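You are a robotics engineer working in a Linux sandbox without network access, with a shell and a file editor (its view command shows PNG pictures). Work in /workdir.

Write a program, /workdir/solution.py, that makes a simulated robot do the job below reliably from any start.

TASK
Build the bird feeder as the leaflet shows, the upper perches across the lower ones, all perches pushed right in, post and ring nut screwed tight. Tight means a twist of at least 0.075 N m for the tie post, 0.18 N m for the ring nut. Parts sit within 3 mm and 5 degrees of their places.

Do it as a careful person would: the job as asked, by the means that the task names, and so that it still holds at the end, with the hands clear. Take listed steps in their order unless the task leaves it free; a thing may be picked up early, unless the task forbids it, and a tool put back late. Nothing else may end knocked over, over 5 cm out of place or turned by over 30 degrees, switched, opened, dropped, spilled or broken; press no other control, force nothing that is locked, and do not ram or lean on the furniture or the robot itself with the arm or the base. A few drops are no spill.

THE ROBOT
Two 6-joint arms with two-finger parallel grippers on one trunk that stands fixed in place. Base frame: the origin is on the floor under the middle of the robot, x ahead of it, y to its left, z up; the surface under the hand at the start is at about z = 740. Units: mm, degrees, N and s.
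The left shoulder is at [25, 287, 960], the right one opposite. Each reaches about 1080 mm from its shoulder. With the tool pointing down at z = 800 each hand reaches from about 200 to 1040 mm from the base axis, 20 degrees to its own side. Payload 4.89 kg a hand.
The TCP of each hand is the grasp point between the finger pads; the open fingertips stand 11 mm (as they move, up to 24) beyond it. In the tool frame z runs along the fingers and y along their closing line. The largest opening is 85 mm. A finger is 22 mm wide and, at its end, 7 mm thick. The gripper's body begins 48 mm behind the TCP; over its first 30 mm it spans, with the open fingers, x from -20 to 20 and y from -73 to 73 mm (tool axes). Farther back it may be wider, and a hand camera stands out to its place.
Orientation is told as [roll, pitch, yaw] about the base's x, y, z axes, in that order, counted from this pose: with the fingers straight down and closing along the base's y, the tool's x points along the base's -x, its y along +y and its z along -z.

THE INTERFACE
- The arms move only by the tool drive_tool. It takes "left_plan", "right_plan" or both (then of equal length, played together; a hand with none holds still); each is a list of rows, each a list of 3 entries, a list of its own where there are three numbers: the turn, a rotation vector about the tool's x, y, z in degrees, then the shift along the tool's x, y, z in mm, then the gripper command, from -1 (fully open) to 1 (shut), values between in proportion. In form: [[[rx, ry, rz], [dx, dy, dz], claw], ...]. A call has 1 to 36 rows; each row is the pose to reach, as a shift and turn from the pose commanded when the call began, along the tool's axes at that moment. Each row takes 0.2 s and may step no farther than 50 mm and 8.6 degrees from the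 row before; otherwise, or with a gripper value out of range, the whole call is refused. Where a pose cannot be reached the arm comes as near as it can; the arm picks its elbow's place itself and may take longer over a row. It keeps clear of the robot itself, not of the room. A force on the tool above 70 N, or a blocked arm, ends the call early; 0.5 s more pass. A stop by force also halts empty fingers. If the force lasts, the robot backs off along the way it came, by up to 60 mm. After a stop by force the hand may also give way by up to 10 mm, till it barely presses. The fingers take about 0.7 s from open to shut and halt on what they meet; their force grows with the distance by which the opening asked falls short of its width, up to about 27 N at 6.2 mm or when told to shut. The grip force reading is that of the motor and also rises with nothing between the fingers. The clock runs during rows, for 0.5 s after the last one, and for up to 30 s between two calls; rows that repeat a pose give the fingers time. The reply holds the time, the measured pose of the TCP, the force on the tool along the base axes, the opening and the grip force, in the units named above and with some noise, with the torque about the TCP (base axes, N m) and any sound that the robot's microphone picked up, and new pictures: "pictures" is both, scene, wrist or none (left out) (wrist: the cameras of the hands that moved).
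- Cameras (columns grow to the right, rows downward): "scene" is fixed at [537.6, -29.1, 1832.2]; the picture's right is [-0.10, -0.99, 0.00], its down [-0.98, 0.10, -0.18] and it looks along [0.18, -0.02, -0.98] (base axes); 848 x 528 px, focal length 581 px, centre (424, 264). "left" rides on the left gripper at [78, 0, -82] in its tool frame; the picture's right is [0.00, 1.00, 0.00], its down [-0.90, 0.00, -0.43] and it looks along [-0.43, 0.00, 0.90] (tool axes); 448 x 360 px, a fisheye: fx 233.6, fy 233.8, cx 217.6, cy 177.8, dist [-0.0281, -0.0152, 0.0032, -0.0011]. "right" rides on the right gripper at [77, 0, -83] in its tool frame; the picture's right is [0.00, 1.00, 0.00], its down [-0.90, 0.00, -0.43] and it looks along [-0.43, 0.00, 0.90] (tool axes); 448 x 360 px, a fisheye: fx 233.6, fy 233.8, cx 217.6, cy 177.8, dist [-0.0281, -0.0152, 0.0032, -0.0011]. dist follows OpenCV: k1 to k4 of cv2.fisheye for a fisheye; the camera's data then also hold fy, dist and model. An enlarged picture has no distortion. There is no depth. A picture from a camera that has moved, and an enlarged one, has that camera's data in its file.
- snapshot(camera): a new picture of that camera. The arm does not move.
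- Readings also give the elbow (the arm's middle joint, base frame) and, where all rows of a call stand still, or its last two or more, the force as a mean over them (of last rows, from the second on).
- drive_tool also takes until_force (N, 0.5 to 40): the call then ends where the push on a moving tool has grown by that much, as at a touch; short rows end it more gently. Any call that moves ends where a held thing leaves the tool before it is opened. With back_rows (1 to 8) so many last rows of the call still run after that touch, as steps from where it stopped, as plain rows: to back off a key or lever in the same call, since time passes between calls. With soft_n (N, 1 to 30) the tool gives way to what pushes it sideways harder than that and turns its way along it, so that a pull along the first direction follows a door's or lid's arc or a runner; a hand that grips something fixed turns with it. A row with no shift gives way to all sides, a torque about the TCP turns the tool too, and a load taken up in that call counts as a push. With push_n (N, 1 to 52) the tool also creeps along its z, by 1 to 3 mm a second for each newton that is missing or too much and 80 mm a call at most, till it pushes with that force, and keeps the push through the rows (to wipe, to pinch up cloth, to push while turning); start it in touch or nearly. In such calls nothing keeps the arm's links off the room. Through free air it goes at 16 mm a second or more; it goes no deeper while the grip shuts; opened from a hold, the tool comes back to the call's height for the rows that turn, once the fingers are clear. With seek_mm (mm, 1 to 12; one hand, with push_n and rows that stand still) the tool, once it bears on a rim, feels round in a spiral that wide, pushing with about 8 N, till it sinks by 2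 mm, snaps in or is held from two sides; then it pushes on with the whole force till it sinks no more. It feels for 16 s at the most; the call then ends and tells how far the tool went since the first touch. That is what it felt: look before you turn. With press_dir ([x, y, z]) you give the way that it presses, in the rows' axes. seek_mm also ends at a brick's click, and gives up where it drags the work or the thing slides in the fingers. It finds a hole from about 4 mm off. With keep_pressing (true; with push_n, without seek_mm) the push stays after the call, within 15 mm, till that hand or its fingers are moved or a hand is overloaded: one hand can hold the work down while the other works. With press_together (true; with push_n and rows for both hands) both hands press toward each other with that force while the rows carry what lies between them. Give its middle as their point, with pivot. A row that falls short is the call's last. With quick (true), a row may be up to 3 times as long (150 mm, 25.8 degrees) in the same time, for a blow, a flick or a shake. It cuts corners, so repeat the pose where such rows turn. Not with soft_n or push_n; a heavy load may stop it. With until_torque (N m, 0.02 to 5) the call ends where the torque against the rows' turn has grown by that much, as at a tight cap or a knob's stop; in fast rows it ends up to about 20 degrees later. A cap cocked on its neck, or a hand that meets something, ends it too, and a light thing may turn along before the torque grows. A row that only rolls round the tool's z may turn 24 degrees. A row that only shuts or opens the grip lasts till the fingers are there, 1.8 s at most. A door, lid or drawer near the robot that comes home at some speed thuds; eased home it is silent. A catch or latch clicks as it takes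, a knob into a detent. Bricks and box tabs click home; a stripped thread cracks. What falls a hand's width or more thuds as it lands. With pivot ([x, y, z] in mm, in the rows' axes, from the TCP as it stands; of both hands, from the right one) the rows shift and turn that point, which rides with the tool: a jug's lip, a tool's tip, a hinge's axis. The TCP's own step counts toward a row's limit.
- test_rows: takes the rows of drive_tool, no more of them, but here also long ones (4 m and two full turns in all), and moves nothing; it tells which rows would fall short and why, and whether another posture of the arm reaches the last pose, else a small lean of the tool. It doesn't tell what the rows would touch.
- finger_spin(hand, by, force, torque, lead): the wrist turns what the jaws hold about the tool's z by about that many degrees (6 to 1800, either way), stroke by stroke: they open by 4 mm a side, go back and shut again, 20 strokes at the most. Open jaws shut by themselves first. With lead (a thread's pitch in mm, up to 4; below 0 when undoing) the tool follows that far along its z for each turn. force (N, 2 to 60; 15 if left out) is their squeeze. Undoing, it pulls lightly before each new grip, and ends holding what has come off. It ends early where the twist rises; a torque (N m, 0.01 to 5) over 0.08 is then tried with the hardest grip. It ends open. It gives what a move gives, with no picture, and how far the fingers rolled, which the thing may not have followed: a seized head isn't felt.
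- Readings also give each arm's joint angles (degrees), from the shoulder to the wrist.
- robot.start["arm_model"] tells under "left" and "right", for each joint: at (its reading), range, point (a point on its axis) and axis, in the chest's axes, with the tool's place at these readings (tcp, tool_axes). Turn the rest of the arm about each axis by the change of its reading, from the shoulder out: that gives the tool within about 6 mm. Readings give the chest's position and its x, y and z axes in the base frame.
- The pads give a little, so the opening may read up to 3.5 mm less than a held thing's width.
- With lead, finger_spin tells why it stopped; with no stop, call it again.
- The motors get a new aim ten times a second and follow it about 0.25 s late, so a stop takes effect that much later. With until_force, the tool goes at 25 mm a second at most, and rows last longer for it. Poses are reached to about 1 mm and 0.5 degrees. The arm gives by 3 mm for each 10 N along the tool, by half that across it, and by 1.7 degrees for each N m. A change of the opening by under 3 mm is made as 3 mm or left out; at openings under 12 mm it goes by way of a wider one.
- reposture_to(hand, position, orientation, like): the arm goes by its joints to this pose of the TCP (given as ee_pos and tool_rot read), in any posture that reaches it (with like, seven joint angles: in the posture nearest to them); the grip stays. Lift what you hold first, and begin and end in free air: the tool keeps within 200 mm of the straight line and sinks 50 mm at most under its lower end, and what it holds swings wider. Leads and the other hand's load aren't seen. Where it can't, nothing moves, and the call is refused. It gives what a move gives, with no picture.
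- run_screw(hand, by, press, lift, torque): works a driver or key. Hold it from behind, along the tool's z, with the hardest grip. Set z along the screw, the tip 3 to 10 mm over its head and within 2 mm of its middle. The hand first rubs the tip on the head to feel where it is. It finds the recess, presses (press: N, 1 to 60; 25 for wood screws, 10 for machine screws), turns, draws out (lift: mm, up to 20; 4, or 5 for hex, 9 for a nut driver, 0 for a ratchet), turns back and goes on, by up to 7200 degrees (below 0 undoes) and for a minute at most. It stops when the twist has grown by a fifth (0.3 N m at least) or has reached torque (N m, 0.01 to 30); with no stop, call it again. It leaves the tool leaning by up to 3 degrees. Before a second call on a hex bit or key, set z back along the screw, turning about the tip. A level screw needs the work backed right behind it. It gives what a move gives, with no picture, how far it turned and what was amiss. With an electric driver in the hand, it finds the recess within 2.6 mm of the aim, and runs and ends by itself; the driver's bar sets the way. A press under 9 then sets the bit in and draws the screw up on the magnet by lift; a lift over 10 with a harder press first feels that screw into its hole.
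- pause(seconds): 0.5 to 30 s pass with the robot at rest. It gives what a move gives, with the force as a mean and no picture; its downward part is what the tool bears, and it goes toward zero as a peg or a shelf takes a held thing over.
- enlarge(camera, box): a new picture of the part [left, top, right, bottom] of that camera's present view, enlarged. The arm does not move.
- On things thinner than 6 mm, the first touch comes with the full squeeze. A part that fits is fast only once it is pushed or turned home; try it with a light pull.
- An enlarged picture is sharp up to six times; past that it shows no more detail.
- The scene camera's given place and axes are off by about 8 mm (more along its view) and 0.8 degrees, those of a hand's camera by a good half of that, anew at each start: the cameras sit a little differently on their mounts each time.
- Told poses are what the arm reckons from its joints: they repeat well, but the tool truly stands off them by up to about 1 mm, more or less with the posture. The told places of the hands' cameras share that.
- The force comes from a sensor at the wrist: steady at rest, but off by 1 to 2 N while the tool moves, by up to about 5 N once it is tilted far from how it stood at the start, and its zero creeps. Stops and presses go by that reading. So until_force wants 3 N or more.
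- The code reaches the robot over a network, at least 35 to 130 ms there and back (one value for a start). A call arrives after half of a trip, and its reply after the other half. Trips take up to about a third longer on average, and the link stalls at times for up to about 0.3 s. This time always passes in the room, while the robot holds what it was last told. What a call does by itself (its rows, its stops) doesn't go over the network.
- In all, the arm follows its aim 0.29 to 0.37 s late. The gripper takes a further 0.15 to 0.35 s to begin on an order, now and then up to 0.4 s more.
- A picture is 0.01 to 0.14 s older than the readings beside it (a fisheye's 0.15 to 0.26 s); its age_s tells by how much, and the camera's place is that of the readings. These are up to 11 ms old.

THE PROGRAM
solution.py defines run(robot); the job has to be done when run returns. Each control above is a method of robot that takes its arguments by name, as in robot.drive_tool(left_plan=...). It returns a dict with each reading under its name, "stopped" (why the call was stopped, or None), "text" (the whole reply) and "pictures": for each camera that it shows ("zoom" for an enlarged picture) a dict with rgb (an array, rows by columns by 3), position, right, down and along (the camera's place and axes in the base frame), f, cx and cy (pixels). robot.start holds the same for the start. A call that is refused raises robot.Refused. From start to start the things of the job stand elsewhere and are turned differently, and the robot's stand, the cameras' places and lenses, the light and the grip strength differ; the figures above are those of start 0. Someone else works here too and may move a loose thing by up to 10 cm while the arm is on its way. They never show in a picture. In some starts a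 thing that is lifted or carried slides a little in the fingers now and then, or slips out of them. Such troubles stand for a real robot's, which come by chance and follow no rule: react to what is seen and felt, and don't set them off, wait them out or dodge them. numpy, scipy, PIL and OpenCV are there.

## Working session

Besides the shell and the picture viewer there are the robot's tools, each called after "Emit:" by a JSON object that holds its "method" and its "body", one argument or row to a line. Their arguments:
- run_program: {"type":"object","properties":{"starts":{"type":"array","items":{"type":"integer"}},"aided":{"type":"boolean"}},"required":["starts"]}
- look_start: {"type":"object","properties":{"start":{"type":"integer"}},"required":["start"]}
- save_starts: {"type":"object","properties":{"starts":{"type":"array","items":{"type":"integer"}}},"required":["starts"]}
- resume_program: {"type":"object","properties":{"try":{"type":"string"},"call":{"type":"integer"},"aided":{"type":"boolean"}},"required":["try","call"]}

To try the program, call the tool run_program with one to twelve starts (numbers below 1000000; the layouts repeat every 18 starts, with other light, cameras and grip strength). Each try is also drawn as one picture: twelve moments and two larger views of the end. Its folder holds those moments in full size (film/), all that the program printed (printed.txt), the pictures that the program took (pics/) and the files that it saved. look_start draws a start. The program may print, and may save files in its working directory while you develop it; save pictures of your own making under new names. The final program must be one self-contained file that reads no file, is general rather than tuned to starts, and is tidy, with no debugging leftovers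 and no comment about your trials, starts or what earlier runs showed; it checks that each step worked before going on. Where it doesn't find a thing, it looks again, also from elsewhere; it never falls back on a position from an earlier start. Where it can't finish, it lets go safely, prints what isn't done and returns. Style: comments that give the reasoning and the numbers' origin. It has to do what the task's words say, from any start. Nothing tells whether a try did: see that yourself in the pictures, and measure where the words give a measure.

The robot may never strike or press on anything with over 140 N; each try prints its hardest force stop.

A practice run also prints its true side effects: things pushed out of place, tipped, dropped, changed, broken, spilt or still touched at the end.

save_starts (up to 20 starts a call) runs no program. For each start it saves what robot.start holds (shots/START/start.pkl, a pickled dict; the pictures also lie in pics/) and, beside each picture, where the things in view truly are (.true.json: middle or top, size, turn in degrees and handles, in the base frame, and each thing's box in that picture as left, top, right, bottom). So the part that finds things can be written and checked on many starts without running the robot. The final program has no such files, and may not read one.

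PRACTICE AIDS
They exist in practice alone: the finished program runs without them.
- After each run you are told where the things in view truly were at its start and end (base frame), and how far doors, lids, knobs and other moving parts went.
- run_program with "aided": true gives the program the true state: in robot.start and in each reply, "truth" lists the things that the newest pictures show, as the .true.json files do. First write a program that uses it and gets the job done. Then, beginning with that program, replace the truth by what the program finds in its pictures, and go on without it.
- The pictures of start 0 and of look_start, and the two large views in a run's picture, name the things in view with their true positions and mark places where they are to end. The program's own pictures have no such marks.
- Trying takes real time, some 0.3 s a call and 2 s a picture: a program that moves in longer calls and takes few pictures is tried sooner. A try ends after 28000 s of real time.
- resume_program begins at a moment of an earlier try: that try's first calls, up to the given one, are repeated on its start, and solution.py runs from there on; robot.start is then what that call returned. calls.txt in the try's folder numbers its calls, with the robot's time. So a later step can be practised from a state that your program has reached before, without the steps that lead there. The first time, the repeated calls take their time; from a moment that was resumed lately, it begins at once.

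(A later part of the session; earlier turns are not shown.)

```bash
cd /workdir; cat src/f_bench.py src/d_arm.py
```

```text
# ----------------------------------------------------------------- the bench
# What lies where, and how that is found out.

def level(T):
    """A pose with its lean taken out."""
    return pose(rot(Z * np.degrees(np.arctan2(T[1, 0], T[0, 0]))), T[:3, 3])


def on_table(T):
    return shift(Z * (TABLE - T[2, 3])) @ level(T)


def parking(arm):
    """Before the table, out of the scene camera's view of it."""
    return pose(DOWN, [350, 400 * arm.side, 980])


def farness(tools, target):
    """A cost for tool poses: 1 for each 100 mm or 60 degrees from a target."""
    cosine = (np.einsum("...ij,ij", tools[..., :3, :3], target[:3, :3]) - 1) / 2
    return norm(tools[..., :3, 3] - target[:3, 3], axis=-1) / 100 + np.degrees(np.arccos(np.clip(cosine, -1, 1))) / 60


class Bench:
    def __init__(self, robot):
        self.robot = robot
        self.left, self.right = self.arms = Arm(robot, LEFT), Arm(robot, RIGHT)
        self.things, self.dish, self.table = [], None, None
        self.scene_fix = np.eye(4)  # from the scene camera's told place to its true one
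        self.calibrated = False
        self.steadying = None  # the arm that holds the feeder
        self.missed = []  # (kind, place) of parts that turned out not to be there
        self.shunned = []  # tool poses at which taking hold went wrong

    def other(self, arm):
        return self.right if arm is self.left else self.left

    def nearer_arm(self, point):
        return self.left if point[1] > 0 else self.right

    def built(self, kind=None):
        """The feeder's parts, lowest first."""
        things = [thing for thing in self.things if thing.home is not None and kind in (None, thing.kind)]
        return sorted(things, key=lambda thing: thing.home[2, 3])

    def loose(self, kind):
        held = [arm.load for arm in self.arms]
        return [thing for thing in self.things if thing.kind is kind and thing.home is None and thing not in held]

    def is_on_feeder(self, thing):
        return np.abs(apply(inv(self.dish.pose), thing.middle)[:2]).max() < 45

    def cradles(self, things=None):
        """The stretches of rack under the perches."""
        return [Thing(CRADLE, level(perch.pose)) for perch in self.loose(PERCH)
                if abs(perch.lowest - RACK_TOP) < 4.5 and perch in (things or self.things)]

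    def holders(self, thing):
        """The holder that a thing stands in, as a list."""
        return [holder for holder in self.loose(HOLDER) if thing.kind is POST and near_alike(POST, holder.pose, thing.pose, 15, 15)]

    def forget(self, thing):
        self.missed.append((thing.kind, thing.middle))
        self.things = [other for other in self.things if other not in [thing] + self.holders(thing)]

    def set_feeder(self, dish_pose):
        for thing in self.built():
            thing.pose = dish_pose @ thing.home

    def room(self, arm, without=(), more=()):
        """The obstacles for an arm. Unless it holds the feeder, the other arm is parked before this one moves."""
        other = self.other(arm)
        clouds = [thing.cloud for thing in self.things + self.cradles() if thing is not arm.load and thing not in without]
        clouds.append(arm_cloud(other.side, other.tool if other is self.steadying else parking(other), other.gap))
        return Room(clouds + list(more), self.table.wall)

    def travel(self, arm, target):
        other = self.other(arm)
        if other is not self.steadying and not other.is_at(parking(other), 15):
            clouds = [arm_cloud(arm.side, arm.tool, arm.gap)]
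            other.follow(route(other, parking(other), self.room(other, more=clouds), 0))
        if not arm.is_at(target, 2):
            arm.follow(route(arm, target, self.room(arm), self.table.front if target[0, 3] > 400 else 0))

    # -- looking over the table

    def mosaic(self):
        """The scene camera's view, enlarged four times over in sixteen tiles."""
        height, width = np.array(self.robot.start["pictures"]["scene"]["rgb"].shape[:2]) // 4
        tiles = [[self.robot.enlarge(camera="scene", box=[int(b) for b in (width * i, height * j, width * (i + 1), height * (j + 1))])
                  ["pictures"]["zoom"] for i in range(4)] for j in range(4)]
        told = Picture.told({**tiles[0][0], "rgb": np.vstack([np.hstack([tile["rgb"] for tile in row]) for row in tiles])})
        return told.seen_from(self.scene_fix @ told.camera)

    def first_look(self):
        """Finds the dish, the table and the parts, and learns how the three cameras really sit."""
        for arm in self.arms:
            if self.table:
                self.travel(arm, parking(arm))
            else:
                # Nothing is known yet, so the hands go back no lower than they are.
                arm.move(shift(Z * max(arm.tool[2, 3] - 980, 0)) @ parking(arm), 40)
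                arm.move(parking(arm), 40)
        picture = self.mosaic()
        fits = find(picture, DISH, 1, [], lambda point, margin: 450 < point[0] < 1300 and abs(point[1]) < 700)
        if not fits:
            raise Trouble("the dish is not to be seen")
        self.dish = Thing(DISH, on_table(fits[0].pose))
        self.dish.home = np.eye(4)
        picture = self.fix_scene(picture, fits[0].pose)
        self.things, self.table = [self.dish], Table(picture, self.dish.middle)
        self.seek(picture, [LEAFLET, POST])
        seen = self.dish.pose
        left, right = (self.calibrate(arm) for arm in self.arms)
        apart = six(inv(left) @ right)
        if norm(apart) > 4:
            raise Trouble("the two hands' cameras disagree about the dish")
        self.dish.pose = on_table(left @ motion(apart / 2))
        picture = self.fix_scene(picture, seen)
        self.things, self.table = [self.dish], Table(picture, self.dish.middle)
        self.seek(picture, KINDS)
        self.calibrated = True

    def fix_scene(self, picture, seen):
        """Moves the scene camera so that the dish, seen near one pose, comes to lie where it is known to be."""
        near = picture.around(apply(seen, DISH.shape.middle), 130)
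        fit = locate(near, DISH.shape, pose(self.dish.pose[:3, :3], seen[:3, 3]), shift(seen[:3, 3]), [3, 3, 12, .5, .5, 1.5])
        change = self.dish.pose @ inv(fit.pose)
        self.scene_fix = change @ self.scene_fix
        return picture.seen_from(change @ picture.camera)

    def seek(self, picture, kinds, hands=()):
        """Looks in a picture for those parts of the given kinds that are not accounted for."""
        def within(kind, point, margin):
            if kind is LEAFLET and not self.table.end + 250 < point[1] < self.table.wall - 250:
                return False  # the wall and the sink beside the table are as white
            misled = sum(other is kind and norm((place - point)[:2]) < 15 for other, place in self.missed)
            return self.table.holds(point, margin) and misled < 2 + len(hands)

        for kind in kinds:
            for sought in (HOLDER, POST) if kind is POST else (kind,):
                wanted = kind.count - sum(thing.kind is kind for thing in self.things)
                known = [(thing.kind.shape, thing.pose) for thing in self.things + self.cradles()] + [arm.hand for arm in hands]
                for fit in find(picture, sought, wanted, known, partial(within, kind)) if wanted else ():
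                    self.things += [Thing(kind, fit.pose)] + [Thing(HOLDER, fit.pose)] * (sought is HOLDER)

    def survey(self):
        """Looks over the table again: keeps what is where it was, and seeks the rest."""
        for arm in self.arms:
            self.travel(arm, parking(arm))
        picture = self.mosaic()
        members = [(thing.kind.shape, thing.home) for thing in self.built() if not thing.kind.shape.clear]
        feeder = Kind("feeder", 1, "green", Shape(members=members), turns(Z, 1), [Z], [])
        near = picture.around(apply(self.dish.pose, feeder.shape.middle), feeder.shape.radius + 30)
        fit = locate(near, feeder.shape, self.dish.pose, shift(self.dish.pose[:3, 3]), [5, 5, 2, .2, .2, 3], tries=10, keep=2)
        if fit.score < LIKELY:
            fit = max(find(picture, feeder, 1, [], self.table.holds) + [fit], key=lambda fit: fit.score)
        if fit.score < .2:
            raise Trouble("the feeder is not to be seen")
        self.set_feeder(on_table(fit.pose))
        for thing in [thing for kind in KINDS for thing in self.loose(kind) if not self.is_on_feeder(thing)]:
            seen = (self.holders(thing) + [thing])[0]
            near = picture.around(seen.middle, seen.kind.shape.radius + 25)
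            fit = self.refit(near, seen, [3, 3, 3, 2, 2, 2])
            if fit.score > LIKELY + .06:
                thing.pose = seen.pose = fit.pose
            elif fit.count > .5 * len(near.lines(seen.kind.shape, seen.pose)[0]):
                # It is gone, unless something else hides it from this camera.
                self.things = [other for other in self.things if other not in (thing, seen)]
        self.seek(picture, KINDS)

    def views_of(self, arm, point, distance):
        """The free and reachable tool poses that have a point in the middle of the hand camera's picture."""
        room, views = self.room(arm), []
        for yaw, tilt, roll in itertools.product(range(-100, 101, 25), (-15, 0, 20, 45), (-20, 0, 20)):
            R = rot(Z * yaw) @ rot(X * roll) @ rot(-Y * tilt) @ DOWN
            tool = pose(R, point - R @ apply(arm.camera, Z * distance))
            q = joints_for(arm.side, tool)
            if not np.isnan(q[0]) and min(room.hand_slack(tool, hand_boxes(0, WIDEST), 40), room.arm_slack(forward(arm.side, q)[1], 40)) > 39:
                views.append(tool)
        return np.array(views).reshape(-1, 4, 4)

    def scout(self, kind):
        """Seeks a part with the hands' cameras, from where one was last missed outward."""
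        table, last = self.table, ([self.dish.middle] + [place for other, place in self.missed if other is kind])[-1]
        spots = block(table.front + np.array([80, 220, 360]), np.arange(table.end + 70, table.wall, 140), (TRAY,))
        for spot in sorted(spots, key=lambda spot: norm((spot - last)[:2])):
            arm = self.nearer_arm(spot)
            views = self.views_of(arm, spot, 290)
            if len(views):
                self.travel(arm, views[(farness(views, arm.tool) - 8 * (views @ arm.camera)[:, 2, 2] ** 2).argmin()])
                self.seek(arm.picture(spot, 125), [kind], [arm])
                if self.loose(kind):
                    return
        raise Trouble(f"a {kind.name} is not to be found")

    # -- looking closely

    def calibrate(self, arm):
        """Views the dish from five sides. The mount is right if all views agree; returns the dish's pose."""
        views = self.views_of(arm, self.dish.middle, 270)
        if len(views) < 5:
            raise Trouble(f"the {arm.name} arm cannot view the dish")
        views = views[views[:, 2, 2] < -.8] if (views[:, 2, 2] < -.8).sum() > 12 else views
        chosen = [views[farness(views, pose(DOWN, self.dish.middle)).argmin()]]
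        while len(chosen) < 5:
            chosen.append(views[np.min([farness(views, tool) for tool in chosen], axis=0).argmax()])
        seen, dish = [], self.dish.pose
        for tool in sorted(chosen, key=lambda tool: joints_for(arm.side, tool)[5]):
            self.travel(arm, tool)
            doubt = 8 if seen else 14
            picture = arm.picture(dish[:3, 3], 100 + 2 * doubt)
            fit = locate(picture, DISH.shape, dish, shift(dish[:3, 3]), [doubt, doubt, 6, 1, 1, 1.5], [arm.hand])
            if fit.score < LIKELY:
                raise Trouble("the dish is not where it was")
            dish = fit.pose
            seen.append((arm.tool, dish))
        flat = on_table(dish)

        def errors(x):
            # Told poses are good to about half a mm and 0.15 degrees, the mounts to 6 mm and 0.6 degrees.
            apart = [six(inv(flat @ motion(x[6:])) @ about(tool, motion(x[:6])) @ T) / [.5, .5, .5, .15, .15, .15] for tool, T in seen]
            return np.r_[np.ravel(apart), x[:6] / [6, 6, 6, .6, .6, .6], x[8:11] / [.5, .1, .1]]

        solved = least_squares(errors, np.zeros(12))
        if np.abs(solved.fun).max() > 6:
            raise Trouble(f"the {arm.name} camera's views of the dish disagree")
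        arm.mount = motion(solved.x[:6]) @ arm.mount
        return flat @ motion(solved.x[6:])

    def refit(self, picture, thing, sigma, frame=None, hands=(), expected=None):
        """The Fit of a thing near its known (or another) pose, leaving out what other things and the hands hide."""
        shape, sight = thing.kind.shape, unit(thing.middle - picture.eye)
        expected = thing.pose if expected is None else expected
        blockers = [arm.hand for arm in self.arms if arm in hands or arm is self.steadying]
        for other in self.things:
            aside = norm(np.cross(other.middle - thing.middle, sight))
            if other is not thing and not other.kind.shape.clear and aside < other.kind.shape.radius + shape.radius:
                if {other.kind, thing.kind} != {POST, HOLDER}:
                    blockers.append((other.kind.shape, other.pose))
        frame = shift(apply(expected, shape.middle)) if frame is None else frame
        return locate(picture, shape, expected, frame, sigma, blockers, tries=16, keep=3)

    def settle(self, picture, thing, fit, hands):
        """One view tells little of a part's distance. If the part lies flat, the height of its floor tells the rest."""
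        shape, middle = thing.kind.shape, apply(fit.pose, thing.kind.shape.middle)
        up = max((fit.pose[:3, :3] @ up for up in thing.kind.ups), key=lambda up: up[2])
        flat = about(shift(middle), turn(unit(np.cross(up, Z)) * angle(up, Z))) @ fit.pose
        lowest, sight, fits = apply(flat, shape.corners)[:, 2].min(), unit(middle - picture.eye), []
        for floor in {HOLDER: [TRAY], PERCH: [RACK_TOP, TRAY, TABLE]}.get(thing.kind, [TRAY, TABLE]):
            if angle(up, Z) < 5 and abs(floor - lowest) < 7:
                expected = shift(sight * (floor - lowest) / min(sight[2], -.3)) @ flat
                fits.append(self.refit(picture, thing, [2, 2, .3, .3, .3, 2], None, hands, expected))
        return max([other for other in fits if other.score > .87 * fit.score], key=lambda other: other.score, default=fit)

    def look_at_part(self, arm, thing):
        """Measures a loose part and its neighbours from nearby."""
        # The post's ends hardly show, so it is measured by its holder.
        seen = (self.holders(thing) + [thing])[0]
        kind, radius = seen.kind, seen.kind.shape.radius
        picture = arm.picture(seen.middle, radius + 15)
        fit = self.refit(picture, seen, [4, 4, 4, 4, 4, 4], hands=[arm])
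        if len(kind.ups) > 2 and (radius < 30 or fit.score < SURE):
            # From above, a small part's ways of lying are easily mixed up.
            known = [(other.kind.shape, other.pose) for other in self.things if other is not thing]
            rival = recognise(picture, kind, kind.ups, thing.middle, known + [arm.hand])
            if rival and rival.merit > fit.score - .05 and not near_alike(kind, rival.pose, fit.pose, 3, 6):
                fit = max(fit, self.refit(picture, thing, [2] * 6, None, [arm], rival.pose), key=lambda fit: fit.score)
        if not fit.holds:
            self.forget(thing)
            raise Trouble(f"a {thing.kind.name} is not where it was")
        thing.pose = seen.pose = self.settle(picture, seen, fit, [arm]).pose
        neighbours = [other for k in (ROOF, COLLAR, PORT, NUT, WASHER, TUBE) for other in self.loose(k) if other is not thing
                      and norm(other.middle - thing.middle) < min(radius, 45) + other.kind.shape.radius + 25]
        if neighbours and seen is thing:
            picture = arm.picture(thing.middle, 120)
            for other in neighbours:
                fit = self.refit(picture, other, [3, 3, 3, 2, 2, 2], hands=[arm])
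                if fit.score > LIKELY and fit.count > 150:
                    other.pose = fit.pose

    def look_at_feeder(self, arm, member, doubt, spot=None, radius=None):
        """Measures one of the feeder's parts (or just a spot of it) and moves the rest along; tells if it was seen."""
        spot = member.middle if spot is None else spot
        picture = arm.picture(spot, (radius or member.kind.shape.radius) + 2 * doubt)
        fit = self.refit(picture, member, [doubt, doubt, 1.5, .4, .4, .7 * doubt], shift(spot), [arm])
        if fit.holds:
            self.set_feeder(fit.pose @ inv(member.home))
        return fit.holds

    def look_at_dish(self, arm):
        if not self.look_at_feeder(arm, self.dish, 3):
            raise Trouble("the feeder is not where it was")

    def look_at_load(self, arm):
        """Measures how the held part sits. The pads fix it along their closing line, and against all turns but one."""
        thing, pads = arm.load, arm.tool @ shift(Z * 12)
        # Of the post only the foot matters, and that is far from the pads.
        picture = arm.picture(*((thing.pose[:3, 3], 45) if thing.kind is POST else (thing.middle, thing.kind.shape.radius + 8)))
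        fit = self.refit(picture, thing, [.6, .5, .6, .5, 1, .5], pads, [arm], arm.tool @ arm.taken)
        slid = self.refit(picture, thing, [1, .7, 1, 1, 3, 1] if thing.kind is POST else [5, .7, 5, 2, 8, 2], pads, [arm])
        if slid.holds and slid.score > fit.score + .04:
            fit, arm.taken = slid, inv(arm.tool) @ slid.pose
        # If it cannot be made out, it is taken to sit as it did; the moves that follow go by touch.
        if fit.holds:
            thing.pose, arm.hold = fit.pose, inv(arm.tool) @ fit.pose
# ---------------------------------------------------------------------- arms
# Link lengths are those of robot.start["arm_model"]; the right arm is the left one's mirror image.
# The program works out the joints itself, so that it knows where the wrist and forearm go.

LEFT, RIGHT = 1, -1
DOWN = np.diag([-1.0, 1, -1])
PAN = np.array([60, 420, 960.0])
STRAIGHT = np.array([[-1.0, 0, 0], [0, 0, -1], [0, -1, 0]])  # the tool's axes with all joints at zero
# The joints' ranges less a margin; that also keeps the elbow and the wrist off their singular postures.
LOWEST, HIGHEST = np.array([[-120, -85, 14, -55, 22, -166], [120, 105, 155, 262, 158, 166]])
BALL = 56  # radius of the balls that enclose the arm's links
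WIDEST = 85


class Trouble(Exception):
    """Something did not go as planned; the step is tried again after a new look."""


def swivel(axis, degrees):
    a, K = np.radians(degrees)[..., None, None], np.cross(np.eye(3), axis)
    return np.eye(3) + np.sin(a) * K + (1 - np.cos(a)) * (K @ K)


def mirror(side, poses):
    flip = np.array([1, side, 1, 1])
    return poses * flip * flip[:, None]


def joints_for(side, tools):
    """Joint angles, elbow up, for any array of tool poses; NaN where the arm does not reach."""
    tools = mirror(side, tools)
    x, y, z = np.moveaxis(tools[..., :3, 3] - 242 * tools[..., :3, 2] - PAN, -1, 0)
    with np.errstate(invalid="ignore"):
        out = np.sqrt(x * x + y * y - 134 ** 2)
        pan = -np.arctan2(y, x) - np.arctan2(134, out)
        R = swivel(Z, np.degrees(pan)) @ tools[..., :3, :3] @ STRAIGHT
        pitch = np.arctan2(R[..., 0, 1], R[..., 2, 1])
        u, v = out - 100 * np.cos(pitch), z + 100 * np.sin(pitch)
        elbow = np.arccos((u * u + v * v - 425 ** 2 - 392 ** 2) / (2 * 425 * 392))
        lift = np.arctan2(u, v) - np.arctan2(392 * np.sin(elbow), 425 + 392 * np.cos(elbow))
        q = np.degrees(np.stack([pan, lift, elbow, (lift + elbow - pitch + 1.3) % (2 * np.pi) - 1.3,
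                                 np.arccos(R[..., 1, 1]), np.arctan2(R[..., 1, 0], -R[..., 1, 2])], -1))
    return np.where(((q > LOWEST) & (q < HIGHEST)).all(-1, keepdims=True), q, np.nan)


def forward(side, q):
    """The tool's pose and the centres of the arm's balls, for any array of joint angles."""
    pan, lift, elbow, pitch, yaw, roll = np.moveaxis(q, -1, 0)
    plane = swivel(Z, -pan)
    upper, fore, link = (plane @ swivel(Y, a) for a in (lift, lift + elbow, lift + elbow - pitch))
    R = link @ swivel(X, yaw) @ swivel(Y, roll) @ STRAIGHT
    aside = 134 * plane[..., 1]
    legs = [(425 * upper[..., 2], 5), (aside, 2), (392 * fore[..., 2], 6), (-aside, 2), (100 * link[..., 0], 2), (50 * R[..., 2], 1)]
    balls = (PAN - aside)[..., None, :] + np.cumsum(np.stack([leg / n for leg, n in legs for _ in range(n)], -2), -2)
    tools = np.zeros(pan.shape + (4, 4))
    tools[..., :3, :3], tools[..., :3, 3], tools[..., 3, 3] = R, balls[..., -1, :] + 192 * R[..., 2], 1
    return mirror(side, tools), balls * [1, side, 1]


def fingertip(gap):
    """How far the fingertips stand beyond the TCP: 11 mm when open, 24 mm when nearly shut."""
    return 24 - 13 * (max(gap / 2 - 4.6, 0) / 37.9) ** 2.1


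def hand_boxes(narrow, wide):
    """(low, high) corners, in tool axes and on the +y side, of the hand as it moves between two openings."""
    inner, outer, near, far = narrow / 2, wide / 2, fingertip(wide), fingertip(narrow)
    return np.array([[(-11, inner, near - 37.5), (11, outer + 7.5, far)],  # pad
                     [(-8, inner + 7, near - 37.5), (8, outer + 15, far - 12)],  # back of the finger
                     [(-19.5, inner + 1.5, near - 60), (19.5, outer + 31, far - 38.5)],  # knuckle
                     [(-20, -75, -85), (20, 61 + .28 * outer, -48)],  # palm and linkage
                     [(-38, -38, -142), (38, 38, -78)],  # body
                     [(37, -21, -125), (111, 21, -69)]])  # camera


@lru_cache(None)
def hand_shape(gap):
    return Shape(mirrored([block(*box.T) for box in hand_boxes(gap, gap)[:5]], 1), step=8)


def eased(steps):
    """Shares of a way that is so many full steps long, with shorter steps at both ends."""
    n = int(steps) + 3 if steps > 2 else int(steps) + 1
    weights = np.minimum(np.minimum(np.arange(n), np.arange(n)[::-1]) + 1, 3)
    return np.cumsum(weights) / weights.sum()


class Arm:
    """One arm with its hand and camera.

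    load: the thing it holds. taken, hold: that thing's pose in tool axes, as it was gripped and as it was last seen.
    goal: where it is to go, in the dish's axes.
    width: the opening that the jaws shut to. aimed: where the tool would stand if nothing pushed on it.
    """

    def __init__(self, robot, side):
        self.robot, self.side, self.name = robot, side, "left" if side == LEFT else "right"
        self.read(robot.start)
        self.asked = self.width = self.gap
        self.load = self.taken = self.hold = self.goal = None
        self.lens = {key: value for key, value in robot.start["pictures"][self.name].items() if key != "rgb"}
        self.camera = inv(self.tool) @ Picture.told(robot.start["pictures"][self.name]).camera
        self.mount = np.eye(4)  # from the camera's told place to its true one, in tool axes

    def read(self, reply):
        position, angles, joints, self.force, self.torque = (np.array(reply[f"{self.name}_{key}"]) for key in (
            "ee_pos", "tool_rot", "joint angles", "contact_force", "wrist_torque"))
        self.gap = float(reply[f"{self.name}_finger_gap"])
        self.tool = self.aimed = pose(Rotation.from_euler("xyz", angles, degrees=True).as_matrix() @ DOWN, position)
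        self.joints = np.delete(joints, 2)  # the third reading is a joint that this arm does not have
        return reply

    def drive(self, poses, **options):
        """Goes through the poses; returns the last reply."""
        while True:
            # In free air the rows are reckoned from the measured pose, so that errors do not add up.
            rows = [six(inv(self.aimed if self.is_pressing else self.tool) @ T) for T in poses[:36]]
            # Past half a turn a rotation vector flips, so a new call begins before that.
            rows = list(itertools.takewhile(lambda row: norm(row[3:]) < 170, rows))
            claw = float(np.clip(1 - 2 * self.asked / WIDEST, -1, 1))
            plan = [[row[3:].tolist(), row[:3].tolist(), claw] for row in rows]
            reply = self.read(self.robot.drive_tool(**{self.name + "_plan": plan}, **options))
            reached, poses = poses[len(rows) - 1], poses[len(rows):]
            if not reply["stopped"] and "push_n" not in options:
                self.aimed = reached
            if self.load:
                self.load.pose = self.tool @ self.hold
                if self.is_empty:
                    raise Trouble(f"the {self.load.kind.name} slipped out of the {self.name} hand")
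            if reply["stopped"] or not poses or not self.is_at(reached, 6):
                return reply

    @property
    def hand(self):
        """The hand as something that hides things from a camera."""
        return hand_shape(round(self.gap)), self.tool

    @property
    def is_empty(self):
        return self.gap < self.width - 5

    @property
    def is_pressing(self):
        """The arm gives by 1.5 to 3 mm for each 10 N, so that a push shows as a lag behind its aim."""
        return 1.5 < norm((self.aimed - self.tool)[:3, 3]) < 25 and norm(self.force) > 5

    @property
    def grasp(self):
        """The present hold on the load, in the form that grasps_of gives."""
        return inv(self.hold)[None], np.array([self.width]), np.zeros(1)

    def is_at(self, target, mm):
        off = six(inv(self.tool) @ target)
        return norm(off[:3]) < mm and norm(off[3:]) < 1.4

    def line(self, target, step):
        """Poses along the straight way to a target; rows may be 50 mm and 8.6 degrees long, and these stay under that."""
        way = six(inv(self.tool) @ target)
        return [self.tool @ motion(way * share) for share in eased(max(norm(way[:3]) / step, norm(way[3:]) / 7))]

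    def follow(self, poses):
        """Moves through free air. The last pose is repeated so that the arm is at rest when it is read."""
        reply = self.drive(poses + poses[-1:])
        if reply["stopped"] or not self.is_at(poses[-1], 8):
            raise Trouble(f"the {self.name} arm was stopped on its way ({reply['stopped'] or 'fell short'})")

    def move(self, target, step=25):
        self.follow(self.line(target, step))

    def feel(self, target, force, step):
        """Moves until the push has grown by force; returns the mm that are left of the way."""
        way = unit(target[:3, 3] - self.tool[:3, 3])
        self.drive(self.line(target, step), until_force=force)
        return float((target[:3, 3] - self.tool[:3, 3]) @ way)

    def grip(self, gap):
        if self.is_pressing:
            # The push is eased off first, or the hand would lunge as it lets go.
            self.drive([self.tool] * 2)
        self.asked, self.aimed = gap, self.tool
        self.drive([self.tool])

    def open_to(self, gap):
        if self.asked == 0 or abs(gap - self.gap) > 2:
            self.grip(gap)

    def seek(self, way, width, force):
        """Pushes along a way and feels round for a hole."""
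        self.drive([self.tool] * 2, push_n=force, seek_mm=width, press_dir=(way @ self.tool[:3, :3]).tolist())

    def picture(self, point, radius):
        """An enlarged picture of what is within radius of a point."""
        x, y, z = apply(inv(self.tool @ self.mount @ self.camera), point)
        off_axis = np.arctan2(np.hypot(x, y), z)
        bent = off_axis * (1 + np.dot(self.lens["dist"], off_axis ** np.array([2, 4, 6, 8])))
        middle = np.array([self.lens["cx"], self.lens["cy"]]) + self.lens["f"] * bent * unit(np.array([x, y]))
        # A box of under 75 px would be enlarged more than six times, which shows no more.
        half = np.clip(self.lens["f"] * np.arctan(radius / norm([x, y, z])), 38, 150)
        middle = np.clip(middle, half, np.array([448, 360]) - half)
        box = np.r_[middle - half, middle + half].astype(int).tolist()
        told = Picture.told(self.robot.enlarge(camera=self.name, box=box)["pictures"]["zoom"])
        return told.seen_from(about(self.tool, self.mount) @ told.camera)
```

```bash
cd /workdir; cat src/g_hands.py
```

```text
# ------------------------------------------------------------------ handling
# The moves that every step is made of.

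def from_above(height, width):
    """The one grasp that can spin a round part: along its axis, with the fingertips at that height on it."""
    return np.array([pose(DOWN, Z * (height + fingertip(width)))]), np.array([width]), np.zeros(1)


SPIN_GRASP = {POST: from_above(166, 13), NUT: from_above(3, 24)}


class Hands(Bench):
    def close_on(self, arm, tool, width):
        """From the standoff, goes in and shuts the jaws."""
        arm.open_to(width + OPEN)
        arm.move(tool @ shift(-Z * STANDOFF))
        if arm.feel(tool, 5, 5) > 2.5:
            self.shunned.append(tool)
            arm.move(tool @ shift(-Z * STANDOFF))
            raise Trouble("a finger met something on its way in")
        arm.grip(0)
        # The pads give, so the opening may read up to 3.5 mm under the width.
        if not width - 4.5 < arm.gap < width + 2:
            self.shunned.append(tool)
            shut = arm.gap
            self.let_go(arm, max(width, shut))
            raise Trouble(f"the jaws shut to {shut:.0f} mm on a part of {width:.0f} mm")
        arm.width = arm.gap

    def let_go(self, arm, width=None):
        arm.load = arm.goal = None
        arm.open_to(min((width or arm.width) + OPEN, WIDEST))
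        if self.steadying is arm:
            self.steadying = None
        arm.move(arm.tool @ shift(-Z * STANDOFF), 12)

    def wariness(self, tools):
        """A cost for grasps that are like one that went wrong."""
        return sum((4 * (farness(tools, tool) < .2) for tool in self.shunned), np.zeros(len(tools)))

    def reach_for(self, arm, plan_for, look):
        """Goes to the standoff of a plan, looks, and plans again, until what it sees from there bears the plan out.

        plan_for(extra) plans with a further cost for the tool's poses. Tells whether the hand has taken hold.
        """
        plan = plan_for(self.wariness)
        for looks in range(5):
            if plan is None:
                break
            standoff = plan[2][0] @ shift(-Z * STANDOFF)
            if looks and farness(arm.tool, standoff) < .4:
                self.close_on(arm, plan[2][0], plan[1])
                return True
            self.travel(arm, standoff)
            arm.open_to(plan[1] + OPEN)
            look()
            here = arm.tool @ shift(Z * STANDOFF)
            plan = plan_for(lambda tools: self.wariness(tools) + np.minimum(farness(tools, here), 1) * (2 + 2 * looks))
        return False

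    # -- loose parts

    def lying_site(self, arm, thing, extra):
        # What is threaded on the post has to rise over its tip.
        posts = [post for post in self.built(POST) if norm((post.middle - thing.middle)[:2]) < 15]
        rise = max([45] + [apply(post.pose, POST.shape.corners)[:, 2].max() + 15 - thing.lowest for post in posts])
        lift = [shift(Z * up) for up in np.linspace(0, rise, int(rise / 30) + 2)]
        floor = np.clip(thing.lowest, TABLE, TRAY)
        return Site([thing.pose @ S for S in thing.kind.alike], lift, self.room(arm, [thing]), floor, extra)

    def free_site(self, arm, kind, side, onward=None):
        """Free, flat places near one side of the feeder to lay a part down, best the way up that it is built in.

        onward(poses): what it will cost to go on from each.
        """
        table, radius, lift = self.table, kind.shape.radius, [shift(Z * up) for up in (0, 45)]
        holders = self.loose(HOLDER)
        if kind is POST and holders and arm.load and arm.load.pose[2, 2] > .9:
            return Site([level(holders[0].pose) @ S for S in kind.alike], lift, self.room(arm, holders))
        grid = block(table.xs, table.ys, (0,)).reshape(len(table.xs), -1, 3)
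        flat = 4 * np.maximum(*(cv2.distanceTransform(mask.astype(np.uint8), cv2.DIST_L2, 5) for mask in (table.bare, ~table.bare)))
        points = np.vstack([thing.cloud[::4] for thing in self.things + self.cradles() if thing is not arm.load])
        apart = cKDTree(points[:, :2]).query(grid[..., :2], distance_upper_bound=radius + 90)[0]
        cost = norm(grid[..., :2] - self.dish.pose[:2, 3] - [20, 220 * side], axis=2) / 150 + np.maximum(radius + 90 - apart, 0) / 15
        cost += np.maximum(radius + 20 - flat, 0) / 4
        inside = (grid[..., 0] > table.front + radius + 30) & (grid[..., 0] < table.front + 400) & (grid[..., 1] < table.wall - 150)
        cost[~inside | (grid[..., 1] < table.end + 100) | (flat < .7 * radius) | (apart < radius + 12)] = np.inf
        # Without its holder the post would not stand.
        ups, poses, drops, bias = kind.ups[1:] if kind is POST else kind.ups, [], [], []
        for _ in range(3):
            cell = np.unravel_index(cost.argmin(), cost.shape)
            for up in ups:
                lying = resting_poses(kind, up, TRAY)[0]
                for yaw, S in itertools.product(range(0, 360, 30), kind.alike[::6] if len(kind.alike) == ROUND else kind.alike):
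                    poses.append(shift(grid[cell]) @ turn(Z * yaw) @ lying @ S)
                    drops.append(shift(Z * (TABLE - TRAY) * table.bare[cell]))
                    bias.append(cost[cell] + angle(up, Z) / 12)
            cost[norm(grid - grid[cell], axis=2) < 70] = np.inf
        bias = np.array(bias) + (np.minimum(onward(np.array(poses)), 25) if onward else 0)
        return Site(np.array(drops) @ poses, lift, self.room(arm), TABLE, None, bias)

    def take(self, kind, arms, site_for):
        """Takes the part of a kind, and by the arm, that suits site_for(arm) best; tells whether it did."""
        things = self.loose(kind)
        # One that lies on the feeder is in the way of any other.
        things = [thing for thing in things if self.is_on_feeder(thing)] or things
        best = (np.inf,)
        for arm in arms:
            site = site_for(arm)
            for thing in things:
                plan = choose(arm.side, grasps_of(kind), [self.lying_site(arm, thing, self.wariness), site], best[0] - .3)
                best = (plan[0], arm, thing, site) if plan else best
        if np.isinf(best[0]):
            return False
        _, arm, thing, site = best
        before = thing.pose
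        if not self.reach_for(arm, lambda extra: choose(arm.side, grasps_of(kind), [self.lying_site(arm, thing, extra), site]),
                              lambda: self.look_at_part(arm, thing)):
            # Seen from nearby it lies otherwise, so the choice is open again.
            return not np.allclose(before, thing.pose, atol=1.5) and self.take(kind, arms, site_for)
        lift = self.lying_site(arm, thing, None).way[-1]
        self.things += self.cradles([thing])
        arm.load = thing
        arm.hold = arm.taken = inv(arm.tool) @ thing.pose
        arm.move(lift @ arm.tool, 8)
        return True

    def lay(self, arm, site=None):
        """Puts the load down at a free place."""
        plan = choose(arm.side, arm.grasp, [site or self.free_site(arm, arm.load.kind, arm.side)])
        if plan is None:
            raise Trouble(f"there is no place to put the {arm.load.kind.name} down")
        self.travel(arm, shift(Z * 45) @ plan[2][0])
        # It may be a tray's height lower than it looked.
        arm.feel(shift(Z * (TABLE - TRAY - 4)) @ plan[2][0], 4, 2.5)
        self.let_go(arm)

    def fetch(self, kind, arms, site_for):
        """Gets a part into one of the given hands, held so that it suits site_for(arm); returns the arm and the plan.

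        A part that lies badly for that is first laid down in a better way, and both are None.
        """
        def relay_site(arm):
            return self.free_site(arm, kind, arms[0].side, lambda poses: np.min(
                [handiness(hand.side, grasps_of(kind), site_for(hand), poses) for hand in arms], axis=0))

        if not any(arm.load for arm in self.arms):
            if not self.loose(kind):
                self.free_feeder()
                self.scout(kind)
                return None, None
            if not self.take(kind, arms, site_for):
                self.free_feeder()
                if not self.take(kind, self.arms, relay_site):
                    for thing in self.loose(kind):
                        self.forget(thing)
                    raise Trouble(f"no {kind.name} can be taken")
        arm = self.left if self.left.load else self.right
        plan = arm in arms and arm.load.kind is kind and choose(arm.side, arm.grasp, [site_for(arm)])
        if plan:
            return arm, plan
        self.free_feeder()
        self.lay(arm, relay_site(arm) if arm.load.kind is kind else None)
        return None, None

    # -- the feeder as a whole

    def free_feeder(self):
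        if self.steadying:
            self.let_go(self.steadying)

    def hold_feeder(self, arm, member, grasps, way=lambda dish: [np.eye(4)], more=(), cost=lambda tools: 0):
        """Takes hold of one of the feeder's parts, so as to allow the motions way(the dish's pose)."""
        def plan_for(extra):
            moves = way(self.dish.pose)
            room = self.room(arm, self.built() if len(moves) > 1 else [member], more)
            site = Site([member.pose @ S for S in member.kind.alike], moves, room, TABLE, lambda tools: extra(tools) + cost(tools))
            return choose(arm.side, grasps, [site])

        if arm.load:
            self.lay(arm)
        if not self.reach_for(arm, plan_for, lambda: self.look_at_dish(arm)):
            raise Trouble(f"there is no safe way to take hold of the {member.kind.name}")

    def move_feeder(self, member, grasps, place, yaw, lift):
        """Carries the feeder, just off the table, to a place and a heading."""
        def way(dish):
            swing = (yaw - six(level(dish))[5] + 180) % 360 - 180
            moves = [shift(share * (np.r_[place, 0] - dish[:3, 3] * [1, 1, 0])) @ about(shift(dish[:3, 3]), turn(Z * swing * share))
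                     for share in np.linspace(0, 1, 7)]
            return [np.eye(4)] + [shift(Z * lift) @ move for move in moves] + moves[-1:]

        arm = self.nearer_arm(self.dish.middle)
        self.hold_feeder(arm, member, grasps, way)
        hold, poses = inv(arm.tool) @ self.dish.pose, [move @ arm.tool for move in way(self.dish.pose)]
        steps = [A @ motion(six(inv(A) @ B) * share) for A, B in zip(poses[1:-2], poses[2:-1]) for share in np.arange(1, 6) / 5]
        try:
            arm.follow(arm.line(poses[1], 4) + steps)
        finally:
            arm.feel(shift(Z * (poses[0][2, 3] - 1 - arm.tool[2, 3])) @ arm.tool, 4, 2.5)
            self.set_feeder(on_table(arm.tool @ hold))
            self.let_go(arm)
        self.look_at_dish(arm)

    def face(self, direction, side):
        """Turns the feeder by its post until a direction, given in the dish's axes, points at an arm's side."""
        if angle(self.dish.pose[:3, :3] @ direction, Y * side) > 12:
            self.free_feeder()
            yaw = 90 * side - np.degrees(np.arctan2(direction[1], direction[0]))
            self.move_feeder(self.built(POST)[0], SPIN_GRASP[POST], self.dish.pose[:2, 3], yaw, 7)

    def steady(self, members, more=(), height=None):
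        """Has the left hand hold the feeder by one of the given parts, from its own side, and if need be near a height."""
        def cost(tools):
            pads = tools[:, 2, 3] + 10 * tools[:, 2, 2]
            return 3 * np.maximum(.6 + tools[:, 1, 2], 0) + (np.abs(pads - height) / 12 if height else 0)

        if self.steadying is None:
            plans = [choose(LEFT, grasps_of(member.kind), [Site([member.pose @ S for S in member.kind.alike], [np.eye(4)],
                                                                self.room(self.left, [member], more), TABLE, cost)]) for member in members]
            member = members[int(np.argmin([plan[0] if plan else np.inf for plan in plans]))]
            self.hold_feeder(self.left, member, grasps_of(member.kind), more=more, cost=cost)
            self.steadying = self.left
```

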